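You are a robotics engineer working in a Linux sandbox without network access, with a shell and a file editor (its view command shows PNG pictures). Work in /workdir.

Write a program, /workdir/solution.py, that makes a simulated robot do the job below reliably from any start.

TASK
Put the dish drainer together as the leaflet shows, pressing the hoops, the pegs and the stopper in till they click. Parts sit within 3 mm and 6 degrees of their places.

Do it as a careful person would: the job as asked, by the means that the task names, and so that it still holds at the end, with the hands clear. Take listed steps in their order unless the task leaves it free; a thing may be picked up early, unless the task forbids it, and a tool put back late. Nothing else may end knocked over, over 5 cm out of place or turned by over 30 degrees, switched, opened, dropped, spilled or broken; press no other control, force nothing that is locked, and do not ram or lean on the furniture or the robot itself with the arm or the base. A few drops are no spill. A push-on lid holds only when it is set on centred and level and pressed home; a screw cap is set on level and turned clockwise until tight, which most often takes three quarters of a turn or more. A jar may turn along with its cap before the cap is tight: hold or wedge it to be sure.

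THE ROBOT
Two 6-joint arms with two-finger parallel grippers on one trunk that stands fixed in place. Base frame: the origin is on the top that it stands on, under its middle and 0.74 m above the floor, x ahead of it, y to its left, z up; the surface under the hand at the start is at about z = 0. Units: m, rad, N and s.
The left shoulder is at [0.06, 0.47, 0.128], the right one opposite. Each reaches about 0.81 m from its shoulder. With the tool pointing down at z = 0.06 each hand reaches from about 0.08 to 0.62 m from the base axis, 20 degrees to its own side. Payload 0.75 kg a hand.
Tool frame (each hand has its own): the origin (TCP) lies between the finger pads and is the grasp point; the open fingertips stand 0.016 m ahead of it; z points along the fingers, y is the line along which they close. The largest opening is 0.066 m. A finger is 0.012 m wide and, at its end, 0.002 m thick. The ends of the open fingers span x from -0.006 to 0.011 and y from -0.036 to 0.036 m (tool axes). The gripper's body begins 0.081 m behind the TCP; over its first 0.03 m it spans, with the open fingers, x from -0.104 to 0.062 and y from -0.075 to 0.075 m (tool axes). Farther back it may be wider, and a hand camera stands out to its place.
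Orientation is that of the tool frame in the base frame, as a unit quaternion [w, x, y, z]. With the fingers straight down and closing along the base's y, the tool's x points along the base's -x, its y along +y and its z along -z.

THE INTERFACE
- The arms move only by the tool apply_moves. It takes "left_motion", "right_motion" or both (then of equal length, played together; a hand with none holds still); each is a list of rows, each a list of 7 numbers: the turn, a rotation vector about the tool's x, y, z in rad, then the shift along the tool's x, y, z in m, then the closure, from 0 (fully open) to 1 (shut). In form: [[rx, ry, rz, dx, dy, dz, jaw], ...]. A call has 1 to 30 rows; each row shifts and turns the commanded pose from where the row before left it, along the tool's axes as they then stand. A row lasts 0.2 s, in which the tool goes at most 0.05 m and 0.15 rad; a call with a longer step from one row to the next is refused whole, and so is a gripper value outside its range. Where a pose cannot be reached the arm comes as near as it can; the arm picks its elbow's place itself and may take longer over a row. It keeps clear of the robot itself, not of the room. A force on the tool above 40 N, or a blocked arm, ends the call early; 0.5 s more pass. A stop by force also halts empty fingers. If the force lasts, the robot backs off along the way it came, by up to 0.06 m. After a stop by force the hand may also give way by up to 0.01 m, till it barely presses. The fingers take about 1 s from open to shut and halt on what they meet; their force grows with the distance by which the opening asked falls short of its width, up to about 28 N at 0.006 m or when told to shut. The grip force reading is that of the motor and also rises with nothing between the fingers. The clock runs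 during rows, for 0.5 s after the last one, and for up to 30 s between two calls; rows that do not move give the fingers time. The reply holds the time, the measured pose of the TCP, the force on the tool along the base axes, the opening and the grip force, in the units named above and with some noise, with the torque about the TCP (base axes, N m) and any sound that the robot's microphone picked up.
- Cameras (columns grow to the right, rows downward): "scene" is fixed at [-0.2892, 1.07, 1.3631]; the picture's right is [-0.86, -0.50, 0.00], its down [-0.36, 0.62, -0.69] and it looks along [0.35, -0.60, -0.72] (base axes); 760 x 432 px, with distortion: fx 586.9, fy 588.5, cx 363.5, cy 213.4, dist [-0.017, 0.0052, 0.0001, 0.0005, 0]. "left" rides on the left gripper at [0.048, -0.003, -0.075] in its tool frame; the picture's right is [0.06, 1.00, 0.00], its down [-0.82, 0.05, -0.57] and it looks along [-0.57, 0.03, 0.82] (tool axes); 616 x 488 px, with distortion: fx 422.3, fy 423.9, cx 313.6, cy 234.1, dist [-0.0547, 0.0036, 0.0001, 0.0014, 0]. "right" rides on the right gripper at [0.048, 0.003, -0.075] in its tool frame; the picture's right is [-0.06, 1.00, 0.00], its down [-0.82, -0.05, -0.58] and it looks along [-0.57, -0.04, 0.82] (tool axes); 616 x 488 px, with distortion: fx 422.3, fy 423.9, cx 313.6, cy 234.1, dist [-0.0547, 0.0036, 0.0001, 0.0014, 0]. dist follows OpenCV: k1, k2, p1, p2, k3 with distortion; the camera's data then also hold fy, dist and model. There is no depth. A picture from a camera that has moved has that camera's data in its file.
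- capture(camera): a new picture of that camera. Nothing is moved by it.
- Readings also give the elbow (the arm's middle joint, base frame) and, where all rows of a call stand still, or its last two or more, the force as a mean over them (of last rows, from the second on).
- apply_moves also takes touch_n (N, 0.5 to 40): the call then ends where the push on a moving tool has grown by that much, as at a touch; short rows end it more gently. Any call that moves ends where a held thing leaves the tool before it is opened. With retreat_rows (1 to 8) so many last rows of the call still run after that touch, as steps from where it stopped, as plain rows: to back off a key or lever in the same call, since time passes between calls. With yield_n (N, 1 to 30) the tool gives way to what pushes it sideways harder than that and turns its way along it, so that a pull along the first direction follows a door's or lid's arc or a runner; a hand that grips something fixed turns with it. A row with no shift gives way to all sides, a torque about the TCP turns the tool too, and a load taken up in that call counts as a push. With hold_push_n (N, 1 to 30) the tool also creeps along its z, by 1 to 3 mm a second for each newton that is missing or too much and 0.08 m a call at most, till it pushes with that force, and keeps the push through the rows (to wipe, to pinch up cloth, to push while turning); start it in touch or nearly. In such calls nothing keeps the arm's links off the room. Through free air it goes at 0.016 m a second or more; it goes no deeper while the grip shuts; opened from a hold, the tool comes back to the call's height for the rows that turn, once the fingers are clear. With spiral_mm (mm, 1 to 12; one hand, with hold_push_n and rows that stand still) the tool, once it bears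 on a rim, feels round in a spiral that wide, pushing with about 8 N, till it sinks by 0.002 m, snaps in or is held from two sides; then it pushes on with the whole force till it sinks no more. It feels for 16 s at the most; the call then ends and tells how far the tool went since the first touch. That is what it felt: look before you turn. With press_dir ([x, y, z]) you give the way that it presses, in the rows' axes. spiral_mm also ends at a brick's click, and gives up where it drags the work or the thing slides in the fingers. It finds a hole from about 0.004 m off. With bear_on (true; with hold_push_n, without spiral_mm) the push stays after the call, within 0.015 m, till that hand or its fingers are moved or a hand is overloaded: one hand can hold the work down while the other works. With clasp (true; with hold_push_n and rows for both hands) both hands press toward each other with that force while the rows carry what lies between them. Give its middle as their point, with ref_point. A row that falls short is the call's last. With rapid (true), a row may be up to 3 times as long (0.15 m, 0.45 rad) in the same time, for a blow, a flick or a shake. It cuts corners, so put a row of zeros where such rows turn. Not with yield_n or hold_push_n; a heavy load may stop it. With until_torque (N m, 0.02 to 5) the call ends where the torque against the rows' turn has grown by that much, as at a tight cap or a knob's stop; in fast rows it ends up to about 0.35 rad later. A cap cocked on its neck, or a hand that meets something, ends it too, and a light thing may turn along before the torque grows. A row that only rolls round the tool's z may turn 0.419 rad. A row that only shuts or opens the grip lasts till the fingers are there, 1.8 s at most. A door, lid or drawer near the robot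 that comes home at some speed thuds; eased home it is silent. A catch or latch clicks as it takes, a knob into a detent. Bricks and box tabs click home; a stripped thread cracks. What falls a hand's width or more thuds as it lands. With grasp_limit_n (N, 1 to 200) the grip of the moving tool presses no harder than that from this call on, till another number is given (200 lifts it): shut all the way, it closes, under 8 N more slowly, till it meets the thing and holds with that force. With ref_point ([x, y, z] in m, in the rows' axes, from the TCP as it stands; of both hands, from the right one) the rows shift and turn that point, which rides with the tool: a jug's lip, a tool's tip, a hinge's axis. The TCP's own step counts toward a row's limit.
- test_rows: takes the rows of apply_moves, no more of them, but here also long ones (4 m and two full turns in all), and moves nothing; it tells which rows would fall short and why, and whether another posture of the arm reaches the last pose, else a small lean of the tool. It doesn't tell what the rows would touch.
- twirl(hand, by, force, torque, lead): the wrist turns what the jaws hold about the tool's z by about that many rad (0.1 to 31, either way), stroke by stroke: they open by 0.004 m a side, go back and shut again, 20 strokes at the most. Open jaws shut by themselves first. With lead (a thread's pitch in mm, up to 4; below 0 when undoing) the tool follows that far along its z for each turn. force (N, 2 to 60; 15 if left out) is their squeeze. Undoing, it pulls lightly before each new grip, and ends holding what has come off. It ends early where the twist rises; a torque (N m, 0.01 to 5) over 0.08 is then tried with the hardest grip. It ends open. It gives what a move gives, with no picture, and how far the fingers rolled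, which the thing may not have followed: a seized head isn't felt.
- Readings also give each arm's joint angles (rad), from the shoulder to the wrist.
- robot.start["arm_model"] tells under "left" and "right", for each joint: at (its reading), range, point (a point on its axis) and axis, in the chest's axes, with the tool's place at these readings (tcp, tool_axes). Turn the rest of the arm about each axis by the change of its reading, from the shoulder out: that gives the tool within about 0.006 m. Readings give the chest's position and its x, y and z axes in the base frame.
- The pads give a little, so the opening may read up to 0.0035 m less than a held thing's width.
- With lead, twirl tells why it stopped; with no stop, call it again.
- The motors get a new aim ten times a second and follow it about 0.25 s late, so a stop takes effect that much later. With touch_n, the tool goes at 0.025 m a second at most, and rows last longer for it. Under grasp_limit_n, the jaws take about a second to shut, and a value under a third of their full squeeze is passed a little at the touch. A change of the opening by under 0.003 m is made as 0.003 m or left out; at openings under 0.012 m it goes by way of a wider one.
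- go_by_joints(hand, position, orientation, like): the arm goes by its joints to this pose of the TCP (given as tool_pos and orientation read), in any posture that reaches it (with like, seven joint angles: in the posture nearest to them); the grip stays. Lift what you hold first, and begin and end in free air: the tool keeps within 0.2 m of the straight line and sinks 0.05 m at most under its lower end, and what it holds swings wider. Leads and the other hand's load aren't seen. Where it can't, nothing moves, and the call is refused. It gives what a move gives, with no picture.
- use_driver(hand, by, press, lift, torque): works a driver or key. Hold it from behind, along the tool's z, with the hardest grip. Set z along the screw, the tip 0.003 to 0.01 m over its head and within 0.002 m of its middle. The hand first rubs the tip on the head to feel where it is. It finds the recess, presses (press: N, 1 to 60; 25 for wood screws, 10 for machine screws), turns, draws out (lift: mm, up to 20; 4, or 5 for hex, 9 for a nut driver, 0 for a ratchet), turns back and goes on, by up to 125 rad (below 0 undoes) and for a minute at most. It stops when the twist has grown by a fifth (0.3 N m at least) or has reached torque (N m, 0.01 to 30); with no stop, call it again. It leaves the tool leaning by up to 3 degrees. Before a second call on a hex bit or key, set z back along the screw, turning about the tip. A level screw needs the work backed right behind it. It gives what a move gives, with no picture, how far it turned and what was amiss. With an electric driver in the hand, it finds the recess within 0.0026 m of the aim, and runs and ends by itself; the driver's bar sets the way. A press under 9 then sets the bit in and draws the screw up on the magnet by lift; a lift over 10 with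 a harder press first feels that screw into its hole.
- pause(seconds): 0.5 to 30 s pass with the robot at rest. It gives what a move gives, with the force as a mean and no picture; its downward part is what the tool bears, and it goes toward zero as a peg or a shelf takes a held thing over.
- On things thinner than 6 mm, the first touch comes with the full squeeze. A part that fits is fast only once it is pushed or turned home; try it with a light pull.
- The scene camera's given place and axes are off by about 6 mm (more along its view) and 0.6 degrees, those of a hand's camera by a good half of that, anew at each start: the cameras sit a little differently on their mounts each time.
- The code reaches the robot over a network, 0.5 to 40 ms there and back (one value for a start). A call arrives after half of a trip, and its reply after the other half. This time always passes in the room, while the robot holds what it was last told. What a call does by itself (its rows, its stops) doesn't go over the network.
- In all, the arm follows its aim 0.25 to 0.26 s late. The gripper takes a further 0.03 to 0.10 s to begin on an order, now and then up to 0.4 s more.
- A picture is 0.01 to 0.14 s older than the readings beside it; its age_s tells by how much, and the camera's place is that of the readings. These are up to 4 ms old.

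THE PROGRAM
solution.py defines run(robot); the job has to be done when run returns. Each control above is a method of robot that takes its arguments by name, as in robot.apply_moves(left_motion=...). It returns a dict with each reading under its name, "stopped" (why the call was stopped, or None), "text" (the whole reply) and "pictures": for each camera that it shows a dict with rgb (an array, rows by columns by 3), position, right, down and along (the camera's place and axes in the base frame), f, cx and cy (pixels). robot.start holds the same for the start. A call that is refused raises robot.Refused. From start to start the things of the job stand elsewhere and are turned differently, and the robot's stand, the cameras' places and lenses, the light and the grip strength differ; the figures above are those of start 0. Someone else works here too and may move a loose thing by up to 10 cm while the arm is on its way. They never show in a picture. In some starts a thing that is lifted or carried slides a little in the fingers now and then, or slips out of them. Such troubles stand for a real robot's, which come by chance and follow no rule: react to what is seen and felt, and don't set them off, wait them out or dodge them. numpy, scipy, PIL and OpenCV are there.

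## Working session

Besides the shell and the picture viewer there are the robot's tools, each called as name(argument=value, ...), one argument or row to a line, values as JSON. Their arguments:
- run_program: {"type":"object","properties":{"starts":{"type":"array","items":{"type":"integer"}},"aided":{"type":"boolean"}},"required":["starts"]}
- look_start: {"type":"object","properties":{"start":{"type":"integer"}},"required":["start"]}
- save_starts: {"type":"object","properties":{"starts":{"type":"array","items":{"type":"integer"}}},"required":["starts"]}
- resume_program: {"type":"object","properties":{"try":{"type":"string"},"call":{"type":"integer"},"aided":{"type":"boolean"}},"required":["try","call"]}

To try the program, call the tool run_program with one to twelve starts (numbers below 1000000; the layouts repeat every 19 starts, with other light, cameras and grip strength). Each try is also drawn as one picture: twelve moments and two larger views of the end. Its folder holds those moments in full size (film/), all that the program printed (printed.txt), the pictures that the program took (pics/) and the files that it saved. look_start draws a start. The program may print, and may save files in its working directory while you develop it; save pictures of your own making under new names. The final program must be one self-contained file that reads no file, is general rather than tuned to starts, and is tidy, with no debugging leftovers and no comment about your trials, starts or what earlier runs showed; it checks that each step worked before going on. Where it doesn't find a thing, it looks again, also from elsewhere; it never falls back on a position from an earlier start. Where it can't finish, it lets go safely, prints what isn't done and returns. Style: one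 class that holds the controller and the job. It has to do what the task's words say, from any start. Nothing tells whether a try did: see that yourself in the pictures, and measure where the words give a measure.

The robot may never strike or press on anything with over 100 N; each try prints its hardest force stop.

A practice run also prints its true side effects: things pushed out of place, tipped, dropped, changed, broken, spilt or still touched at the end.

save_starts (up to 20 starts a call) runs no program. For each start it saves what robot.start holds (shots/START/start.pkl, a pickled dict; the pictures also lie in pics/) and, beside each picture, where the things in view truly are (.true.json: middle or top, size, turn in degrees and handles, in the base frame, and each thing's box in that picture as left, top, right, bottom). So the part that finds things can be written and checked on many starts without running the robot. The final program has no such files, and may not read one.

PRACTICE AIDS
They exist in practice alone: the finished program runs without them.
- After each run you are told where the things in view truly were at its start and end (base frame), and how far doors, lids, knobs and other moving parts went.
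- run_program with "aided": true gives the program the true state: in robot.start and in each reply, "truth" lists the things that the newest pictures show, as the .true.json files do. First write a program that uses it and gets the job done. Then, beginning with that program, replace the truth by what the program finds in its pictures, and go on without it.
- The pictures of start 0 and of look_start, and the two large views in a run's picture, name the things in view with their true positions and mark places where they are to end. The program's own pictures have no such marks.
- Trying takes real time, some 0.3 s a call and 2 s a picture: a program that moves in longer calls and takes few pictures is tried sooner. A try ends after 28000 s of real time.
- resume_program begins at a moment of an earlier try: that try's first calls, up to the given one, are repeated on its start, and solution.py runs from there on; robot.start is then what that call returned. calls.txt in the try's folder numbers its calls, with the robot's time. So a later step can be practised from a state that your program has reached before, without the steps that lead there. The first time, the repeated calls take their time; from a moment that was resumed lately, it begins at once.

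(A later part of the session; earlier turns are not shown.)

```bash
cd /workdir && cat src/f_job.py
```

```text
# ------------------------------------------------------------------ the job

HOME = {"left": np.array([-0.7, -0.45, 1.75, 0, 1.84, 0]),
        "right": np.array([0.7, -0.45, 1.75, 0, 1.84, 0])}
# How far off the joints' zeros, the camera's mount and the shoulder's place may be.
ERROR_SPREAD = np.r_[np.array([0.6, 0.6, 0.8, 2.5, 2.5, 2.5]) * DEG,
                     mm(3.5, 3.5, 3.5), np.full(3, 0.35 * DEG), mm(4, 4, 2), np.full(3, 0.3 * DEG)]
FLAT = stiffness(mm(20, 20, 1.5), np.array([0.3, 0.3, 6]) * DEG)
LAG_LEEWAY = np.array([0.01, 0.03, 0.02, 0.015, 0.015, 0.012])
HOVER, LIFT = 0.016, 0.04
TOUCH = 9.0
EMPTY = 0.6 * MM
UNITS = np.repeat((1 / MM, 1 / DEG), 3)
MIDDLES = {"base": mm(320, 30, 0), "tray": mm(360, -320, 0), "rack": mm(360, 360, 0)}
WORK_AREA = np.array([mm(140, -480, 0), mm(530, 490, 0)])
CORNERS = [mm(x, y, 0) for x in (180, 500) for y in (-450, -200, 30, 250, 480)]


class Setback(Exception):
    """A step did not work out and may be tried again, after a new look round `place`, if any."""

    def __init__(self, reason, place=None):
        super().__init__(reason)
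        self.place = place


class DeadEnd(Setback):
    """Trying again will not help while things stand as they do."""


class Job:
    """Controls the two arms and puts the drainer together."""

    def __init__(self, robot):
        self.robot = robot
        self.random = np.random.default_rng(1)
        self.arms = self.left, self.right = [self.new_arm(hand) for hand in HANDS]
        self.left.other, self.right.other = self.right, self.left
        self.fixtures = {"table": (TABLE, np.eye(4)), "robot": (STAND, np.eye(4)),
                         "unseen": (UNSEEN, np.eye(4))}
        self.parts, self.doubts, self.seats, self.not_found = [], [], leaflet_seats(), set()
        self.pressed, self.knocks = None, 0
        self.take_readings(robot.start)

    @property
    def base(self):
        return self.fixtures["base"][1]

    def new_arm(self, hand):
        picture = self.robot.start["pictures"][hand]
        mount = inv(read_tool(self.robot.start, hand)) @ camera_pose(picture)
        return Record(hand=hand, offsets=np.zeros(6), lag=np.zeros((2, 6)), way=np.zeros(6),
                      aim=None, closure=0.0, stopped=False,
                      given_root=SHOULDER[hand], root=SHOULDER[hand],
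                      given_mount=mount, mount=mount, view=make_view(picture, mount), held=None)

    # -------------------------------------------------------------- moving

    def take_readings(self, reply):
        self.reply = reply
        for arm in self.arms:
            arm.q = solve_joints(arm.given_root, read_tool(reply, arm.hand)) + arm.offsets
            arm.tool = tool_at(arm.root, arm.q)
            arm.opening = max(reply[arm.hand + "_opening"], 0.0)
            if arm.held:
                arm.held.pose = arm.tool @ arm.held.in_hand

    def call(self, control, **arguments):
        """Works a control and listens. A click tells that the part which is being pressed has
        gone home, a pop that a part has come out."""
        try:
            reply = getattr(self.robot, control)(**arguments)
        except self.robot.Refused as refusal:
            raise Setback(f"{control} was refused: {refusal}") from refusal
        heard = str(reply.get("heard"))
        if "snap" in heard and self.pressed:
            self.pressed.home = True
        if "pop" in heard:
            for seat in [self.pressed] if self.pressed else self.seats:
                seat.home, seat.done = seat.home and not seat.clicks, False
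        return reply

    def lags(self, arm, q):
        return rest_lags(arm.root, q) + arm.lag

    def slack_aim(self, arm):
        """The command under which the arm stays where it is without pushing."""
        return arm.q - arm.offsets - self.lags(arm, arm.q).mean(0)

    def regain_aim(self, arm):
        """Gives the arm an absolute command, so that it is known where the next rows start."""
        aim = self.slack_aim(arm)
        M = tool_at(arm.given_root, aim)
        self.take_readings(self.call(
            "go_by_joints", hand=arm.hand, position=M[:3, 3].tolist(),
            orientation=np.roll(Rotation.from_matrix(M[:3, :3]).as_quat(), 1).tolist(),
            like=self.reply[arm.hand + "_joint angles"]))
        arm.aim = aim

    def send(self, arm, aims):
        """Commands a run of joint angles, one row each."""
        aims = np.vstack([arm.aim, aims])
        jumps = gap(tool_at(arm.root, aims[1:]), tool_at(arm.root, aims[:-1]))
        splits = np.maximum(length(jumps[:, :3]) / 0.046, length(jumps[:, 3:]) / 0.14) // 1 + 1
        aims = np.vstack([aims[0]] + [np.linspace(a, b, int(n) + 1)[1:]
                                      for a, b, n in zip(aims, aims[1:], splits)])
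        poses = tool_at(arm.given_root, aims)
        steps = inv(poses[:-1]) @ poses[1:]
        rows = np.c_[rotvec(steps[:, :3, :3]), steps[:, :3, 3], np.full(len(steps), arm.closure)]
        for first in range(0, len(rows), 30):
            self.take_readings(self.call(
                "apply_moves", **{arm.hand + "_motion": rows[first:first + 30].tolist()}))
            arm.aim = aims[min(first + 30, len(rows))]
            if self.reply["stopped"]:
                arm.aim, arm.stopped = arm.q - arm.offsets, True
                raise Setback(f"the {arm.hand} arm was stopped: {self.reply['stopped']}", arm.tool[:3, 3])

    def follow(self, arm, path, learning=0.4):
        """Leads the joints through these true angles, making up for their friction."""
        lag, anchor, way, aims = arm.q - arm.offsets - arm.aim, arm.q, np.zeros(6), []
        for q, (risen, fallen) in zip(path, self.lags(arm, np.array(path))):
            moved = np.abs(q - anchor) > 0.4e-3
            way, anchor = np.where(moved, np.sign(q - anchor), way), np.where(moved, q, anchor)
            lag = np.select([way > 0, way < 0], [risen, fallen], lag.clip(risen - 0.006, fallen + 0.006))
            aims.append(q - arm.offsets - lag)
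        shared = 0.5 * (np.abs(path[-1] - arm.q) > 0.02)
        self.send(arm, aims + aims[-1:])
        miss = np.clip(arm.q - path[-1], -0.012, 0.012)
        arm.lag += learning * miss * np.maximum([way > 0, way < 0], shared)
        arm.lag = arm.lag.clip(-LAG_LEEWAY, LAG_LEEWAY)
        arm.way = np.where(way != 0, way, arm.way)

    def line(self, arm, M, pace, all_the_way=True, learning=0.4):
        """Moves the tool straight to a pose, `pace` at a row, or else as far as it can reach."""
        d = gap(M, arm.tool)
        n = int(max(length(d[:3]), 0.15 * length(d[3:])) / pace) + 1
        path = solve_joints(arm.root, nudge(arm.tool, np.outer(np.arange(1, n + 1) / n, d)))
        within = np.minimum.accumulate(joint_room(path)) > -0.07
        if all_the_way and not within.all():
            raise Setback(f"the {arm.hand} arm cannot reach along its way")
        if within.any():
            self.follow(arm, path[within], learning)

    def lift(self, arm, height):
        self.line(arm, shift(height * EZ) @ arm.tool, 0.006, all_the_way=False)

    def trim(self, arm, M, points, weights, tries):
        """Trims the joints until the points, which ride on the tool, are where pose M has them:
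        until `weights` times their errors are under one. Tells whether they got there."""
        for left in range(tries, -1, -1):
            spots = at(arm.tool, points)
            errors, turn = (at(M, points) - spots) @ weights.T, gap(M, arm.tool)[3:] / (1.1 * DEG)
            self.note("trim", left, errors.ravel(), turn)
            if max(*length(errors[:, :2]), *np.abs(errors[:, 2]), length(turn)) < 1:
                return True
            if left:
                J, share = [jacobian(arm.root, arm.q, spot) for spot in spots], len(spots) ** -0.5
                step = surest_step(np.vstack([share * weights @ each[:3] for each in J] + [J[0][3:] / (1.1 * DEG)]),
                                   np.r_[share * errors.ravel(), turn], arm.way)
                self.note("step", step * 1e3)
                self.follow(arm, [arm.q + 0.6 * step, arm.q + step], 0.5)
        return False

    def relax(self, arm):
        self.send(arm, np.linspace(arm.aim, self.slack_aim(arm), 4)[1:])

    def set_jaws(self, arm, width):
        closure = float(np.clip(1 - width / OPEN, 0, 1))
        if closure != arm.closure:
            arm.closure = closure
            self.send(arm, [arm.aim])

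    def open_up(self, arm):
        """Opens the fingers, so that they hide less from the camera, if there is room."""
        if self.clearance(arm, arm.q[None], self.surroundings(arm), OPEN)[0] > 8 * MM:
            self.set_jaws(arm, OPEN)

    # -------------------------------------------------------------- keeping clear

    def balls_of(self, arm, q=None, opening=None):
        q = arm.q if q is None else q
        hand = hand_balls(arm.opening if opening is None else opening)
        return np.concatenate([placed(tool_at(arm.root, q), hand), link_balls(arm.root, q)], -2)

    def surroundings(self, arm=None, without=(), with_other=True):
        """All that an arm has to keep clear of, or that hides things from its camera."""
        things = [thing for name, thing in self.fixtures.items() if name not in without]
        things += [(part.kind.form, part.pose) for part in self.parts + self.doubts
                   if part not in without]
        if arm is None or not with_other:
            return gather(things)
        return gather(things, self.balls_of(arm.other))

    def clearance(self, arm, Q, around, opening=None, load=None):
        """For each posture, the gap between the arm, with the balls `load` in its hand, and
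        the surroundings."""
        balls = self.balls_of(arm, Q, opening)
        body, forearm = balls[:, 2 * len(FINGER_BALLS):-14], balls[:, -10:-4]
        own = length(body[:, :, None, :3] - forearm[:, None, :, :3]) - body[:, :, None, 3]
        if load is not None:
            balls = np.concatenate([balls, placed(tool_at(arm.root, Q), load)], 1)
        gaps = solid_gaps(around, balls).min(1)
        if len(around.balls):
            gaps = np.minimum(gaps, ball_gaps(balls, around.balls).min(1))
        return np.where(own.min((1, 2)) > 0.03, gaps, -0.1)

    def load_of(self, arm):
        return placed(arm.held.in_hand, arm.held.kind.balls) if arm.held else None

    def stations(self, arm, q):
        """Postures that draw the hand up or back from q."""
        M = tool_at(arm.root, q)
        ways = [EZ * d for d in (0.03, 0.07, 0.12, 0.18)] + [-M[:3, 2] * d for d in (0.04, 0.1)]
        leaned = q + np.outer((0.15, 0.3, 0.5), (0, -1, 0.3, 0, 0.7, 0))
        return np.vstack([solve_joints(arm.root, shift(ways) @ M), leaned])

    def route(self, arm, goal, around):
        """A way through free air to a posture, as a list of postures, or None."""
        load, ends = self.load_of(arm), np.array([arm.q, goal])
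        homes = HOME[arm.hand] + np.outer((arm.q[5], goal[5]), np.eye(6)[5])
        nodes = np.vstack([self.stations(arm, arm.q), self.stations(arm, goal), homes])
        scattered = (ends[self.random.integers(2, size=150)] + (0, -0.25, 0, 0, 0, 0)
                     + self.random.normal(size=(150, 6)) * (0.3, 0.2, 0.3, 0.4, 0.4, 0.6))
        nodes = np.vstack([nodes[joint_room(nodes) > 0], scattered[joint_room(scattered) > 0][:14]])
        nodes = np.vstack([ends, nodes[self.clearance(arm, nodes, around, load=load) > 0.006]])
        room = self.clearance(arm, ends, around, load=load)
        cost = joint_distance(nodes[:, None], nodes) + 0.02
        tested = np.zeros(cost.shape, bool)
        while True:
            way = cheapest_way(cost)
            if cost[way[:-1], way[1:]].max() > 100:
                return None
            legs = [leg for leg in zip(way, way[1:]) if not tested[leg]]
            if not legs:
                return nodes[way]
            i, j = legs[0]
            Q = np.linspace(nodes[i], nodes[j], int(cost[i, j] / 0.012) + 2)
            gaps = self.clearance(arm, Q, around, load=load)
            near = np.min(room - 1.5 * MM + 0.15 * joint_distance(Q[:, None], ends), 1)
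            least = np.min(gaps, where=gaps < near, initial=1.0)
            cost[i, j] += np.interp(least, mm(3, 4, 8, 14, 24), (1000, 2, 0.6, 0.2, 0))
            cost[j, i], tested[i, j], tested[j, i] = cost[i, j], True, True

    def park(self, arm):
        if joint_distance(arm.q, HOME[arm.hand]) > 0.05:
            self.travel(arm, HOME[arm.hand], insist=False)

    def travel(self, arm, goal, insist=True):
        """Goes to a posture, slowly where it is tight; the other arm makes way if it must."""
        around = self.surroundings(arm, [arm.held])
        way = None
        if ball_gaps(self.balls_of(arm, goal), around.balls).min() > 0:
            way = self.route(arm, goal, around)
        if way is None:
            if not insist:
                raise Setback(f"there is no free way for the {arm.hand} arm")
            self.park(arm.other)
            return self.travel(arm, goal, insist=False)
        Q = np.vstack([way[0]] + [np.linspace(a, b, int(joint_distance(a, b) / 0.006) + 2)[1:]
                                  for a, b in zip(way, way[1:])])
        gaps = minimum_filter1d(self.clearance(arm, Q, around, load=self.load_of(arm)), 9)
        steps = gap(tool_at(arm.root, Q[1:]), tool_at(arm.root, Q[:-1]))
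        sweep_length = np.maximum(length(steps[:, :3]), 0.22 * length(steps[:, 3:]))
        sweep_length = np.maximum(sweep_length, 0.7 * joint_distance(Q[1:], Q[:-1]))
        clock = np.r_[0, np.cumsum(sweep_length / np.clip(0.7 * gaps[1:], 0.006, 0.028) + 1e-6)]
        ticks = np.linspace(0, clock[-1], int(clock[-1]) + 2)[1:]
        ticks = np.r_[ticks[:-1], ticks[-1] - 0.35 * ticks[0], ticks[-1] - 0.1 * ticks[0], ticks[-1]]
        self.follow(arm, np.stack([np.interp(ticks, clock, joint) for joint in Q.T], 1))

    # -------------------------------------------------------------- looking

    def look(self, arm):
        picture = self.call("capture", camera=arm.hand)["pictures"][arm.hand]
        given = camera_pose(picture)
        q = solve_joints(arm.given_root, given @ inv(arm.given_mount))
        tool = tool_at(arm.root, q + arm.offsets)
        arm.view = view = covered(make_view(picture, tool @ arm.mount), finger_hulls(tool, arm.opening), 5)
        view.given, view.given_mount = given, inv(read_tool(self.reply, arm.hand)) @ given
        return view

    def viewpoints(self, arm, target, around, distance, slant, most, margin=0.02, n=3000):
        """Clear postures from which the camera looks at `target`, within these ranges of
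        distance and of angle from straight down."""
        target = target + np.zeros((n, 3))
        draw = self.random.uniform
        back = (about(2, draw(-np.pi, np.pi, n))
                @ about(1, np.arccos(draw(*np.cos(slant[::-1]), n))))
        R = back @ DOWN @ about(2, draw(-np.pi, np.pi, n)) @ about(0, -(12 if arm.opening > 0.04 else 19) * DEG)
        cams = pose(R, target + back[:, :, 2] * draw(*distance, (n, 1)))
        Q = solve_joints(arm.root, cams @ inv(arm.mount))
        Q = Q[(joint_room(Q) > 0.06) & (np.abs(Q[:, 3]) < 1.7)]
        Q = Q[np.argsort(joint_distance(Q, arm.q) + draw(0, 0.5, len(Q)))[:4 * most]]
        if len(Q):
            Q = Q[self.clearance(arm, Q, around, load=self.load_of(arm)) > margin][:most]
        if not len(Q):
            raise Setback(f"the {arm.hand} camera finds no place to look from")
        return Q

    # -------------------------------------------------------------- learning the arms' errors

    def calibration_misfit(self, x, sights):
        """What joint offsets, camera mounts and a base pose x leave unexplained of the sights."""
        misfit = [x[3:] / np.tile(ERROR_SPREAD, 2)]
        for arm, errors in zip(self.arms, x[3:].reshape(2, 18)):
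            own = [sight for sight in sights if sight.arm is arm]
            if own:
                given, base, spot = (np.array([vars(sight)[key] for sight in own])
                                     for key in ("given", "base", "spot"))
                q = solve_joints(arm.given_root, given @ inv(arm.given_mount)) + errors[:6]
                seen = (tool_at(nudge(arm.given_root, errors[12:]), q)
                        @ nudge(arm.given_mount, errors[6:12]) @ base)
                d = gap(seen @ shift(spot), upright(x[0], x[1], BASE_LEVEL, x[2]) @ shift(spot))
                misfit.append((d / np.repeat((0.3 * MM, 0.09 * DEG), 3)).ravel())
        return np.concatenate(misfit)

    def sight_base(self, arm, unknown=False):
        """Looks at the base and tells where it lies in the camera's frame, or gives None."""
        view = self.look(arm)
        if unknown:
            turns = about(2, np.arange(0, 360, 5) * DEG)
            places = grid(MIDDLES["base"] + BASE_LEVEL * EZ, (0.18, 0.15, 0), 0.009)
        else:
            turns = about(2, yaw_of(self.base) + np.arange(-10, 11, 2.5) * DEG)
            places = grid(self.base[:3, 3], 0.05, 0.005)
        found = search([view], BASE, turns, places, 8, stiffness(mm(30, 30, 15), 0.06),
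                       tries=8 if unknown else 4, most=200)
        if found.hits < 170 or found.share < 0.62:
            return None
        spot = BASE.edges[samples(view, BASE, found.pose), :3].mean(0)
        return Record(arm=arm, view=view, given=view.given, mount=view.given_mount, spot=spot,
                      base=inv(view.cam) @ found.pose, pose=found.pose)

    def telling_posture(self, arm, x, sights):
        """The posture whose sight of the base would tell most about the arm's errors."""
        targets = at(self.base, self.random.uniform(-1, 1, (3000, 3)) * mm(90, 50, 0))
        Q = self.viewpoints(arm, targets, self.surroundings(arm, with_other=False), (0.17, 0.34),
                            (0, 50 * DEG), 80, 0.04)
        cams = tool_at(arm.root, Q) @ arm.mount
        shown = [in_picture(arm.view, project(moved_view(arm.view, cam),
                                              at(self.base, BASE.edges[:, :3]))) for cam in cams]
        keep = np.mean(shown, 1) > min(0.36, np.median(np.mean(shown, 1)))
        planned = [Record(arm=arm, given=tool_at(arm.given_root, q - arm.offsets) @ arm.given_mount,
                          base=inv(cam) @ self.base, spot=np.zeros(3))
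                   for q, cam in zip(Q[keep], cams[keep])]
        known, new = (approx_fprime(x, self.calibration_misfit, 1e-6, group)
                      for group in (sights, planned))
        gain = [np.linalg.slogdet(known.T @ known + J.T @ J)[1]
                for J in new[36:].reshape(-1, 6, len(x))]
        return Q[keep][np.argmax(gain - 1.5 * joint_distance(Q[keep], arm.q))]

    def calibrate(self):
        """Finds the base, and from many sights of it the errors of the joints and cameras."""
        sights, x = [], np.zeros(39)
        for arm in self.arms:
            self.park(arm.other)
            lost = True
            for _ in range(18):
                if lost:
                    Q = self.viewpoints(arm, MIDDLES["base"], self.surroundings(arm), (0.36, 0.44),
                                        (0, 35 * DEG), 1, 0.04)
                    self.travel(arm, Q[0])
                else:
                    self.travel(arm, self.telling_posture(arm, x, sights))
                sight = self.sight_base(arm, lost and not sights)
                lost = sight is None
                if lost:
                    continue
                if not sights:
                    x[:3] = *sight.pose[:2, 3], yaw_of(sight.pose)
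                sight.view = None if len(sights) % 2 else sight.view
                sights.append(sight)
                own = np.array([s.mount for s in sights if s.arm is arm])
                arm.given_mount = nudge(own[0], gap(own, own[0]).mean(0))
                solution = least_squares(self.calibration_misfit, x, args=(sights,), x_scale=0.01,
                                         loss="soft_l1", f_scale=2)
                x = solution.x
                for each, errors in zip(self.arms, x[3:].reshape(2, 18)):
                    each.offsets, each.mount = errors[:6], nudge(each.given_mount, errors[6:12])
                    each.root = nudge(each.given_root, errors[12:])
                self.fixtures["base"] = BASE, upright(x[0], x[1], BASE_LEVEL, x[2])
                self.fixtures["unseen"] = unseen_beside(self.base), np.eye(4)
                self.take_readings(self.reply)
                self.note("calibrate", arm.hand, len(own), x, solution.fun)
                if len(own) >= 9:
                    break
            if sum(sight.arm is arm for sight in sights) < 5:
                raise Setback(f"the base does not show to the {arm.hand} camera")
        return [moved_view(sight.view, self.base @ inv(sight.base)) for sight in sights if sight.view]
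```

```bash
cd /workdir && cat src/g_find.py src/z_dev.py
```

```text
    # -------------------------------------------------------------- finding things

    def scan(self, arm, middle, reach, times):
        """Pictures from above, till most of a stretch of the table has shown in a few of them."""
        spots = grid(middle * (1, 1, 0) + mm(0, 0, 50), reach, 0.02)
        views, shown = [], np.zeros(len(spots))
        while len(views) < 3 * times and np.mean(shown >= times) < 0.88:
            need = 0.4 ** shown
            targets = spots[self.random.choice(len(spots), 3000, p=need / need.sum())]
            Q = self.viewpoints(arm, targets, self.surroundings(arm), (0.26, 0.38), (0, 35 * DEG),
                                100, 0.03)
            sees = np.array([in_picture(arm.view, project(moved_view(arm.view, cam), spots), 15)
                             & (length(spots - cam[:3, 3]) < 0.48)
                             for cam in tool_at(arm.root, Q) @ arm.mount])
            best = np.argmax(sees @ need / need.sum() - 0.15 * joint_distance(Q, arm.q))
            self.travel(arm, Q[best])
            views.append(self.look(arm))
            shown += sees[best]
        return views

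    def free_arm_at(self, place):
        """The empty hand that is best placed to look at a place; the other makes way."""
        arm = self.left if place[1] > 0 else self.right
        arm = arm.other if arm.held else arm
        self.park(arm.other)
        self.open_up(arm)
        return arm

    def add_part(self, kind, M):
        part = Record(kind=kind, pose=M, seat=None, in_hand=None, width=0.0, setting=0.0,
                      questioned=False)
        self.parts.append(part)
        self.note("found", kind.name, M[:3, 3] / MM, M[:3, 2])
        return part

    def doubt(self, part):
        """Takes a part off the known ones; its place is kept clear till it is found again."""
        self.parts.remove(part)
        self.doubts.append(part)

    def claim(self, part):
        """Gives a part to the free seat that it already stands in, if there is one."""
        body = part.kind.balls[:, :3]
        for seat in self.seats:
            if seat.kind is part.kind and not seat.part and (not seat.host or seat.host.part):
                seated = at(self.seat_pose(seat) @ part.kind.turns, body)
                if length(seated - at(part.pose, body)).max(1).min() < (6 if seat.clicks else 3) * MM:
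                    seat.part, seat.home, part.seat = part, not seat.clicks, seat

    def lacking(self, kind):
        """How many parts of a kind are not known to be anywhere."""
        return [seat.kind for seat in self.seats].count(kind) - [part.kind for part in self.parts].count(kind)

    def loose(self, kind):
        return [part for part in self.parts if part.kind is kind and part.seat is None]

    def find_board(self, name, views):
        """Finds the tray or the rack, the way round that leaves most parts in their stands."""
        found = search(views, FORMS[name], about(2, np.arange(0, 180, 5) * DEG),
                       grid(MIDDLES[name], 0.13, 0.008), 8, FLAT, most=140)
        self.note("board", name, found.hits, found.share)
        if found.hits > 80 and found.share > 0.5:
            ways = found.pose @ pose(about(2, np.array([0, np.pi])))
            self.fixtures[name] = FORMS[name], max(ways, key=lambda M: len(self.standing(views, name, M)))

    def follow_fixture(self, name, views):
        """Takes note if the views show that the base, the tray or the rack has moved."""
        (form, M), around = self.fixtures[name], self.surroundings(without=[name])
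        found = fit(views, form, M, FLAT, around)
        self.note("fixture", name, found.shown, round(found.share, 2), gap(found.pose, M) * UNITS)
        if found.shown > 200 and found.share < 0.5:
            other = search(views, form, about(2, yaw_of(M) + np.arange(-60, 61, 4) * DEG),
                           grid(M[:3, 3], 0.14, 0.008), 8, FLAT, around, tries=8, most=140)
            found = other if other.merit > 1.5 * found.merit else found
        if found.hits > 200 and found.share > 0.36 and differ(found.pose, M, 2.5 * MM, 0.7 * DEG):
            moved = upright(*found.pose[:2, 3], M[2, 3], yaw_of(found.pose))
            self.note("MOVED", name, gap(moved, M) * UNITS)
            self.fixtures[name] = form, moved
            for part in self.parts:
                if name == "base" and part.seat:
                    part.pose = moved @ inv(M) @ part.pose

    def standing(self, views, name, M):
        """The parts that the views show in their stands on a board at pose M."""
        fits = [(kind, fit(views, kind.form, M @ stand, stiffness(2 * MM, 2 * DEG),
                           gather([(FORMS[name], M)]), (4, 3, 2, 2))) for kind, stand in STANDS[name]]
        return [(kind, found.pose) for kind, found in fits
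                if believable(views, kind, found, gather([]), 40, 0.7, 0.25)]

    def add_standing(self, views):
        for name in sorted(STANDS.keys() & self.fixtures.keys()):
            for kind, M in self.standing(views, name, self.fixtures[name][1]):
                new = all(length(part.pose[:2, 3] - M[:2, 3]) > 0.015 for part in self.parts)
                if new and self.lacking(kind):
                    self.add_part(kind, M)

    def hunt_for(self, kind, views, middle, reach, share, seeds=np.zeros((0, 4, 4))):
        """The pose of a part that is not yet known and lies anyhow within reach, or None."""
        known = solid_hulls(gather((part.kind.form, part.pose) for part in self.parts))
        views = [covered(view, known, 2) for view in views]
        around = self.surroundings(without=self.doubts)
        poses = rough_poses(views, kind, middle, reach, around, self.random, int(2e4 + 3e6 * reach ** 2))
        found = hunt(views, kind, np.concatenate([seeds, poses]), around, self.random)
        self.note("hunt", kind.name, found.hits, round(found.share, 2), found.pose[:3, 3] / MM)
        return found.pose if believable(views, kind, found, around, 60, share) else None

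    def find_parts(self, views, middle, reach):
        """Looks in the views for the parts that are lacking, and again from nearer by at those
        that are not in their stands."""
        self.add_standing(views)
        likely = []
        for kind in KINDS:
            seeds = [part.pose for part in self.doubts if part.kind is kind]
            while self.lacking(kind):
                M = self.hunt_for(kind, views, middle, reach, 0.55, np.reshape(seeds, (-1, 4, 4)))
                if M is None:
                    break
                likely.append(self.add_part(kind, M))
        for part in likely:
            place = part.pose[:3, 3]
            near = self.observe(self.free_arm_at(place), part, 3, slant=(5 * DEG, 55 * DEG))
            self.doubt(part)
            M = self.hunt_for(part.kind, near + views, place, 0.03,
                              0.62 if part.kind in HOOPS else 0.7, part.pose[None])
            if M is not None:
                self.claim(self.add_part(part.kind, M))
        self.doubts = [each for each in self.doubts if self.lacking(each.kind) and all(
            length(part.pose[:3, 3] - each.pose[:3, 3]) > 0.02 for part in self.parts)]

    def survey(self, views):
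        """Finds the leaflet, the tray, the rack and the parts."""
        found = search(views, LEAFLET, about(2, np.arange(-12, 13, 2) * DEG),
                       grid((0.53, 0.04, 0), (0.1, 0.12, 0), 0.006), 6, FLAT, most=120)
        self.note("leaflet", found.hits, found.share, found.pose[:3, 3])
        self.fixtures["leaflet"] = LEAFLET, found.pose
        for arm, name in ((self.left, "rack"), (self.right, "tray")):
            views = []
            for _ in range(3):
                if name not in self.fixtures:
                    views += self.scan(arm, MIDDLES[name], (0.2, 0.16, 0), 3)
                    self.find_board(name, views)
            self.add_standing(views)
            self.park(arm)
        del self.fixtures["unseen"]
        self.find_parts(views, MIDDLES["tray"], 0.23)

    def take_stock(self, place):
        """Looks over the table round a place and brings what is known of it up to date."""
        place = np.clip(place, *WORK_AREA)
        self.fixtures["unseen"] = shape(box(mm(-150, -150, 0), mm(150, 150, 110))), shift(place)
        try:
            arm = self.free_arm_at(place)
            views = self.scan(arm, place, 0.14, 4)
        finally:
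            del self.fixtures["unseen"]
        for name in sorted(FORMS.keys() & self.fixtures.keys()):
            self.follow_fixture(name, views)
        for view in views:
            self.anchor_on_base(arm, view)
        for part in list(self.parts):
            if part is not arm.other.held and length(part.pose[:2, 3] - place[:2]) < 0.22:
                self.review(part, self.locate(part, views, arm))
        self.find_parts(views, place, 0.18)

    def review(self, part, found):
        """Acts on a new fit of a part that is not held: a seated one that seems amiss has to be
        checked again, and a loose one that does not show has to be looked for."""
        if found.shown < 50:
            return
        if part.seat:
            if found.share < 0.5 or differ(found.pose, part.pose, 3 * MM, 4 * DEG):
                part.seat.done = False
        elif found.share < 0.66:
            self.doubt(part)
        elif found.hits > 80:
            part.pose = found.pose

    def seek(self, kind):
        """Looks all over the table, if need be, till no part of this kind is lacking."""
        first = MIDDLES["rack" if kind in HOOPS else "tray"]
        for place in sorted([*MIDDLES.values(), *CORNERS], key=lambda place: length(place - first)):
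            if self.lacking(kind) and kind not in self.not_found:
                self.take_stock(place)
        if self.lacking(kind):
            self.not_found.add(kind)

    def anchor(self, view, form, M, around, prior, least):
        """Places a view's camera by what it shows of a thing that is known to be at pose M,
        and notes if it plainly is not there."""
        found = fit([view], form, M, prior, around, (5, 3, 2, 2))
        self.note("anchor", found.hits, round(found.share, 2), gap(found.pose, M) * UNITS)
        view.astray = found.shown > 2 * least and found.share < 0.42
        if found.hits > least and found.share > 0.52:
            view.cam = M @ inv(found.pose) @ view.cam

    def anchor_on_base(self, arm, view):
        self.anchor(view, BASE, self.base, self.surroundings(arm, ["base"]),
                    stiffness(1.5 * MM, 0.4 * DEG), 60)
        return view

    def observe(self, arm, part, count, keep_off=None, slant=(25 * DEG, 78 * DEG)):
        """Anchored views from the places that tell most about where a part's feet are."""
        around, views = self.surroundings(arm, [part]), []
        feet = at(part.pose, part.kind.feet)
        levers = np.array([np.c_[np.eye(3), np.cross(foot - part.pose[:3, 3], np.eye(3))]
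                           for foot in feet]) * np.array([1, 1, 0.5])[:, None]
        known, floor = stiffness(3 * MM, 3 * DEG), np.linalg.inv(stiffness(0.2 * MM, 0.1 * DEG))
        obstacles = self.surroundings(arm)
        if keep_off is not None:
            obstacles.balls = np.vstack([obstacles.balls, keep_off])
        target = (feet.mean(0) + part.pose[:3, 3]) / 2
        Q = self.viewpoints(arm, target, obstacles, (0.15, 0.3), slant, 70, 0.018)
        tells = []
        for cam in tool_at(arm.root, Q) @ arm.mount:
            view = moved_view(arm.view, cam)
            J = expect(view, part.kind.form, samples(view, part.kind.form, part.pose, around),
                       part.pose)[2]
            tells.append(np.linalg.inv(np.linalg.inv(J.T @ J + 1e-3 * known) + floor))
        tried = np.zeros(len(Q))
        for _ in range(min(count + 3, len(Q))):
            spread = np.einsum("fij,njk,fik->n", levers, np.linalg.inv(known + tells), levers)
            best = np.argmin(np.log(spread) + 0.8 * joint_distance(Q, arm.q) + tried)
            tried[best] = np.inf
            try:
                self.travel(arm, Q[best], insist=False)
            except Setback:
                if arm.stopped:
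                    raise
                continue
            views.append(self.anchor_on_base(arm, self.look(arm)))
            known = known + tells[best]
            if len(views) == count:
                break
        if not views:
            raise Setback(f"the {arm.hand} camera cannot get to the {part.kind.name}")
        if all(view.astray for view in views):
            raise Setback("the base is not where it was", self.base[:3, 3])
        return views

    def locate(self, part, views, arm, spread=(3 * MM, 3 * DEG)):
        """Fits a part to the views of an arm, from where it is thought to be."""
        found = fit(views, part.kind.form, part.pose, stiffness(*spread),
                    self.surroundings(arm, [part]), (10, 7, 5, 3, 2, 2))
        self.note("refit", part.kind.name, found.hits, round(found.share, 2), gap(found.pose, part.pose) * UNITS)
        return found

    def accept(self, part, found):
        """Takes a fit for the part's pose if it is good enough, and tells whether it was."""
        if found.hits < 8 or found.share < 0.55:
            return False
        part.pose = found.pose
        for arm in self.arms:
            if arm.held is part:
                part.in_hand = inv(arm.tool) @ part.pose
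        return True
    def tell(self, kind, grip):
        T = kind.tools[grip]
        return "w%.0f at %s tilt %.0f" % (kind.widths[grip] / MM, T[:3, 3] / MM, np.arccos(-T[2, 2]) / DEG)

    def tell_feet(self, arm):
        if not arm.held or not getattr(self, "now", None):
            return ""
        foot = shift(arm.held.kind.feet.mean(0))
        return gap(inv(self.seat_pose(self.now)) @ arm.held.pose @ foot, foot) * UNITS

    def note(self, *what):
        pass
```

```bash
cd /workdir && cat src/h_hands.py dev/rec.py dev/whole.py
```

```text
    # -------------------------------------------------------------- choosing grips

    def holding_costs(self, arm, part, held, openings, rise):
        """For rows of tool poses at a part, what it costs the arm to come to each, to be there
        and to `rise` from there."""
        around = self.surroundings(without=[part])
        Q = solve_joints(arm.root, np.array([held, held @ shift(-0.02 * EZ), shift(rise * EZ) @ held,
                                             held @ shift(-STAND_OFF * EZ)]))
        room = np.where(np.abs(Q - Q[0]).max((0, 3)) < 0.9, joint_room(Q).min(0), -1)
        costs = np.where(room > 0.02, 0.6 * np.exp(-np.abs(room) / 0.12), np.inf)
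        costs += 0.05 * np.abs(Q[0, ..., 3])
        gaps = np.full(costs.shape, 1.0)
        for postures in Q:
            t, g = np.nonzero(np.isfinite(costs) & (gaps > 0.5 * MM))
            if len(t):
                gaps[t, g] = np.minimum(gaps[t, g], self.clearance(arm, postures[t, g], around,
                                                                   openings[g]))
        return np.where(gaps > 0.5 * MM, costs + 0.6 * np.exp(-np.abs(gaps) / 0.005), np.inf)

    def seat_pose(self, seat):
        return (seat.host.part.pose if seat.host else self.base) @ seat.place

    def setting_costs(self, arm, part, seat, tools, openings):
        held = (self.seat_pose(seat) @ part.kind.turns)[:, None] @ tools
        costs = self.holding_costs(arm, part, held, openings, seat.depth + HOVER)
        return costs + 0.5 * (np.arccos(-tools[:, 2, 2].clip(-1, 1)) / (45 * DEG)) ** 2

    def prospects(self, part, seat):
        """For each hand and grip, what it costs to get the part seated from there."""
        kind, own = part.kind, part.kind.grips
        costs = direct = {arm.hand: own.setting + self.setting_costs(
            arm, part, seat, own.tools, own.openings).min(0) for arm in self.arms}
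        if all(np.isinf(each.min()) for each in direct.values()):
            raise DeadEnd(f"no hand can get at the seat of the {kind.name}")
        passing = np.array([passing_costs(kind, *grip).min(0) for grip in zip(own.tools, own.widths)])
        for _ in range(2):
            costs = {arm.hand: np.minimum(direct[arm.hand], (passing + costs[arm.other.hand]).min(1))
                     for arm in self.arms}
        return costs

    def best_pick(self, parts, grips, prospects):
        """The cheapest way to take up one of these parts, as arguments for `pick`, or None."""
        least, choice = np.inf, None
        for part, arm in itertools.product(parts, self.arms):
            held = (part.pose @ part.kind.turns)[:, None] @ grips.tools
            costs = (self.holding_costs(arm, part, held, grips.openings, LIFT)
                     + grips.costs + prospects[arm.hand])
            if costs.min(initial=np.inf) < least:
                least, choice = costs.min(), (arm, part, grips, *np.unravel_index(costs.argmin(), costs.shape))
        if choice: self.note("pick", parts[0].kind.name, choice[0].hand, round(least, 2), self.tell(grips, choice[4]))
        return choice

    def meeting(self, giver, tool, opening, n=800):
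        """A posture in which the giver offers its part to the other hand's grip `tool`."""
        part, taker = giver.held, giver.other
        own = inv(part.in_hand)
        across = unit(own[:3, 2] - tool[:3, 2]) * np.sign(-giver.root[1, 3])
        up = -unit(own[:3, 2] + tool[:3, 2] + 1e-3 * np.cross(across, (0.6, 0.64, 0.48)))
        R = (rot(self.random.normal(0, 0.3, (n, 3))) @ about(1, self.random.normal(-0.3, 0.8, n))
             @ np.array([np.cross(across, up), across, up]))
        M = pose(R, self.random.uniform((0.2, -0.1, 0.18), (0.4, 0.1, 0.32), (n, 3)))
        back = shift(np.outer((0, -STAND_OFF), EZ))[:, None]
        give, take = solve_joints(giver.root, M @ own @ back), solve_joints(taker.root, M @ tool @ back)
        room = np.minimum(joint_room(give), joint_room(take)).min(0)
        costs = np.exp(-room / 0.2) + joint_distance(give[0], giver.q) + 2 * M[:, 2, 3]
        costs += 0.1 * (np.abs(give[0, :, 3]) + np.abs(take[0, :, 3]))
        around = self.surroundings(without=[part])
        for i in np.argsort(np.where(room > 0.05, costs, np.inf))[:min(40, np.sum(room > 0.05))]:
            links = [ball_gaps(link_balls(a.root, A[0, i]), self.balls_of(b, B[0, i], opening)).min()
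                     for a, A, b, B in ((giver, give, taker, take), (taker, take, giver, give))]
            if min(*links, *self.clearance(giver, give[:, i], around, load=self.load_of(giver)),
                   *self.clearance(taker, take[:, i], around, OPEN)) > 0.018:
                return give[0, i]
        return None

    # -------------------------------------------------------------- taking and passing parts

    def missed(self, part, how):
        """The setback for a part that was not met; unless it is held, it has to be found anew."""
        if part in (self.left.held, self.right.held):
            return Setback(f"the {part.kind.name} {how}")
        self.doubt(part)
        return Setback(f"the {part.kind.name} {how}", part.pose[:3, 3])

    def widest(self, arm, Q, openings, room):
        """The first of these openings that leaves the fingers room in all of these postures."""
        gaps = np.array([self.clearance(arm, Q, self.surroundings(arm), each).min() for each in openings])
        return openings[np.argmax(gaps >= min(room, gaps.max() - 0.3 * MM))]

    def confirm(self, arm, part):
        """Looks at a part from close by. If it is not where it was, a look round comes first."""
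        found = self.locate(part, [self.look(arm)], arm, (2 * MM, 2 * DEG))
        if differ(found.pose, part.pose, 4 * MM, 8 * DEG) or not self.accept(part, found):
            part.questioned = not part.questioned
            if part.questioned:
                raise Setback(f"the {part.kind.name} is not where it was",
                              None if arm.other.held is part else part.pose[:3, 3])

    def take(self, arm, part, grips, grip):
        """Comes to a part, looks at it once more and closes the fingers on it."""
        giver = arm.other if arm.other.held is part else None
        tool, width, opening = grips.tools[grip], grips.widths[grip], grips.openings[grip]
        approach = tool @ shift(np.outer((-STAND_OFF, -0.03, -0.012, 0), EZ))
        Q = solve_joints(arm.root, part.pose @ approach)
        self.set_jaws(arm, self.widest(arm, Q[:1], np.linspace(OPEN, opening, 4), 8 * MM))
        self.travel(arm, Q[0], insist=giver is None)
        self.confirm(arm, part)
        opening = self.widest(arm, Q[1:], np.minimum(opening + mm(12, 8, 4, 0), OPEN), 4.5 * MM)
        self.set_jaws(arm, opening)
        goal = part.pose @ tool
        for M, pace in zip(part.pose @ approach[1:], (0.01, 0.006, 0.004)):
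            self.line(arm, M, pace)
            if -goal[:3, 2] @ self.reply[arm.hand + "_wrist_force"] > 20:
                self.draw_back(arm, opening)
                raise self.missed(part, "could not be reached")
        self.trim(arm, goal, mm(0, 0, 8)[None], goal[:3, :3].T / (1.2 * MM), 4)
        self.note("at grip", opening / MM, gap(arm.tool, goal) * UNITS)
        self.set_jaws(arm, 0)
        self.note("shut", arm.opening / MM, width / MM, self.reply[arm.hand + "_finger_force"], gap(arm.tool, goal) * UNITS)
        if not max(width - grips.leeway, EMPTY) < arm.opening < width + 3 * MM:
            self.draw_back(arm, max(opening, arm.opening + JAW_ROOM))
            raise self.missed(part, "is not in the fingers")
        arm.held, part.in_hand = part, inv(arm.tool) @ part.pose
        part.width, part.setting, part.questioned = width, grips.setting[grip], False
        if giver:
            self.draw_back(giver, giver.opening + JAW_ROOM)

    def draw_back(self, arm, opening):
        """Opens the fingers and draws them back along their line."""
        arm.held = None
        self.set_jaws(arm, opening + 2 * MM)
        self.line(arm, arm.tool @ shift(-STAND_OFF * EZ), 0.008, all_the_way=False)

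    def pick(self, arm, part, grips, turn, grip):
        self.park(arm.other)
        part.pose = part.pose @ part.kind.turns[turn]
        self.take(arm, part, grips, grip)
        self.lift(arm, LIFT)
        return arm

    def move_clear(self, parts):
        """Pinches askew a part that no proper grip can reach, and lays it down in the open."""
        for skew in np.array([15, -15, 30, -30, 45, -45]) * DEG:
            choice = self.best_pick(parts, skewed(parts[0].kind, skew), dict.fromkeys(HANDS, 0))
            if choice:
                return self.put_down(self.pick(*choice))
        raise DeadEnd(f"no hand can get at the {parts[0].kind.name}")

    def put_down(self, arm):
        """Lays the held part down where there is room, lets go, and sees how it has come to lie."""
        part, spots = arm.held, self.random.uniform(*WORK_AREA * (1, 0.93, 1), (4000, 3))
        self.park(arm.other)
        poses = resting(part.kind, spots, self.surroundings(without=[part]), self.random)
        room = solid_gaps(self.surroundings(without=[part, "table", "tray", "rack"]),
                          placed(poses, part.kind.skin), 0.07).min(1)
        poses, room = poses[room > 0.01], room[room > 0.01]
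        tools = poses @ inv(part.in_hand)
        costs = self.holding_costs(arm, part, tools[:, None], np.array([min(part.width + JAW_ROOM, OPEN)]), LIFT)
        costs = costs[:, 0] + 30 * (poses[:, 2, 3] - room) + 2 * length(poses[:, :3, 3] - arm.tool[:3, 3])
        if np.isinf(costs.min(initial=np.inf)):
            raise Setback(f"there is no room to put the {part.kind.name} down")
        self.travel(arm, solve_joints(arm.root, shift(0.025 * EZ) @ tools[costs.argmin()]))
        self.line(arm, tools[costs.argmin()], 0.004)
        self.doubt(part)
        self.draw_back(arm, part.width + JAW_ROOM)
        self.take_stock(part.pose[:3, 3])

    def offer(self, giver, costs):
        """Holds the part out for the cheapest of these turns and grips of the other hand."""
        part, kind = giver.held, giver.held.kind
        for index in np.argsort(costs, axis=None)[:30]:
            turn, grip = np.unravel_index(index, costs.shape)
            if np.isinf(costs[turn, grip]):
                break
            posture = self.meeting(giver, kind.turns[turn] @ kind.grips.tools[grip],
                                   kind.grips.openings[grip])
            if posture is not None:
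                self.note("pass", giver.other.hand, round(costs[turn, grip], 2), self.tell(kind.grips, grip))
                part.in_hand = part.in_hand @ kind.turns[turn]
                self.travel(giver, posture)
                return grip
        raise DeadEnd(f"the {kind.name} cannot be passed on")

    def measure_held(self, arm, count, keep_off=None, host=None):
        """Has the other hand's camera measure how the part sits in the fingers, against the
        `host` that is to take it, if any. Tells whether it sits about as was thought."""
        part, expected = arm.held, arm.held.pose
        self.open_up(arm.other)
        views = self.observe(arm.other, part, count, keep_off)
        if host:
            self.accept(host, self.locate(host, views, arm.other, (1.5 * MM, 0.7 * DEG)))
            for view in views:
                self.anchor(view, host.kind.form, host.pose, self.surroundings(arm.other, [host]),
                            stiffness(0.5 * MM, 0.1 * DEG), 25)
        found, pads = self.locate(part, views, arm.other), turn_onto(EZ, arm.tool[:3, 1])
        turns = rot(np.outer(np.arange(-48, 49, 6) * DEG, pads[:, 2])) @ part.pose[:3, :3]
        places = part.pose[:3, 3] + grid(np.zeros(3), 0.042, 0.002) @ pads.T
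        slid = search(views, part.kind.form, turns, places, 3, stiffness(3 * MM, 3 * DEG),
                      self.surroundings(arm.other, [part]))
        if slid.merit > 1.15 * found.merit: self.note("  slid", slid.hits, round(slid.share, 2), gap(slid.pose, part.pose) * UNITS)
        if not self.accept(part, slid if slid.merit > 1.15 * found.merit else found):
            raise Setback(f"the {part.kind.name} does not show in the fingers")
        return not differ(part.pose, expected, 6 * MM, 10 * DEG)

    def bring(self, arm, seat, prospects):
        """Brings the held part over its seat, by way of the other hand if that is better."""
        part, kind = arm.held, arm.held.kind
        for _ in range(6):
            tool = inv(part.in_hand)
            setting = part.setting + self.setting_costs(
                arm, part, seat, tool[None], np.array([min(part.width + JAW_ROOM, OPEN)]))[:, 0]
            passing = passing_costs(kind, tool, part.width) + prospects[arm.other.hand]
            if np.isfinite(setting.min()) and setting.min() <= passing.min():
                part.in_hand = part.in_hand @ inv(kind.turns[setting.argmin()])
                self.travel(arm, solve_joints(arm.root, self.tool_over(arm, seat, seat.depth + HOVER)))
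                return arm
            grip = self.offer(arm, passing)
            if self.measure_held(arm, 2):
                arm = arm.other
                self.take(arm, part, kind.grips, grip)
        raise Setback(f"no grip on the {kind.name} reaches its seat")

    def tool_over(self, arm, seat, height):
        """The tool's pose that has the held part `height` over its seat."""
        return self.seat_pose(seat) @ shift(height * EZ) @ inv(arm.held.in_hand)


import pickle, time, traceback
np.set_printoptions(precision=2, suppress=True, linewidth=200)
class Rec:
    def __init__(s, robot):
        s.robot=robot; s.start=robot.start; s.Refused=robot.Refused; s.log=[]; s.n=0
    def __getattr__(s, name):
        def call(**kw):
            r=getattr(s.robot,name)(**kw); s.n+=1
            d={k:v for k,v in r.items() if k not in('pictures','text')}
            if name=='capture': d['pictures']={c:{k:v for k,v in p.items() if k!='rgb'} for c,p in r['pictures'].items()}
            s.log.append((name,None,d)); return r
        return call
def extra(r): return [l for l in r['text'].split('\n') if l and not l.startswith(('t:','left','right','chest'))]
class Dev(Job):
    def __init__(s, robot):
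        s.views=[]; s.live=[]; s.tag=''; s.moves=[]; s.t0=time.time(); super().__init__(robot)
    def look(s, arm):
        v=super().look(arm); s.views.append(dict(n=s.robot.n,hand=arm.hand,cam=v.cam,mount=arm.mount,opening=arm.opening,tag=s.tag,tools=[a.tool for a in s.arms],openings=[a.opening for a in s.arms],base=s.fixtures.get('base',(0,None))[1],parts=[(p.kind.name,p.pose) for p in s.parts],held=[a.held and (a.held.kind.name,a.held.pose) for a in s.arms],qs=[a.q for a in s.arms],anchored=v.cam)); v.entry=s.views[-1]; return v
    def anchor(s,view,*a):
        r=super().anchor(view,*a); view.entry['anchored']=view.cam; return r
    def send(s, arm, aims, **o):
        q0=arm.q
        try: super().send(arm,aims,**o)
        finally:
            s.moves.append((s.robot.n,arm.hand,q0-arm.offsets,arm.q-arm.offsets,arm.aim,np.array(aims),s.tag))
            x=[l for l in extra(s.reply) if not l.startswith('stops so')]
            if x: s.note('   #',x)
    def note(s,*w):
        if w[0]=='calibrate':
            x=w[3]; k=3+18*(w[1]=='right')
            if w[2]>=9: s.note("cal",w[1],w[2],'off',x[k:k+6]/DEG,'mount',x[k+6:k+9]/MM,x[k+9:k+12]/DEG,'root',x[k+12:k+15]/MM,'base',x[:2]/MM,round(x[2]/DEG,2),'rms %.2f'%w[4][36:].std(),'%.0fs'%(time.time()-s.t0))
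        else:
            print(s.robot.n,'%.0fs'%(time.time()-s.t0),*w,file=open('notes.txt','a'))
            if w[0] in('SETBACK','DEAD END','lost','MOVED'): print(s.robot.n,str(w[1])[:60])
    def dump(s):
        print('MB',__import__('resource').getrusage(0).ru_maxrss//1024,'cpu',int(time.process_time()),'calls',s.robot.n)
        pickle.dump(dict(start=s.robot.start,log=s.robot.log,views=s.views,fixtures={k:m for k,(f,m) in s.fixtures.items()},moves=s.moves,base=s.fixtures.get('base',(0,None))[1],cal={a.hand:(a.offsets,a.mount,a.given_mount,a.root) for a in s.arms}),open('log.pkl','wb'))
def run(robot):
    job=Dev(Rec(robot))
    try: exp(job)
    except Exception: traceback.print_exc(file=__import__('sys').stdout)
    finally: job.dump()
def exp(job): job.run()
```

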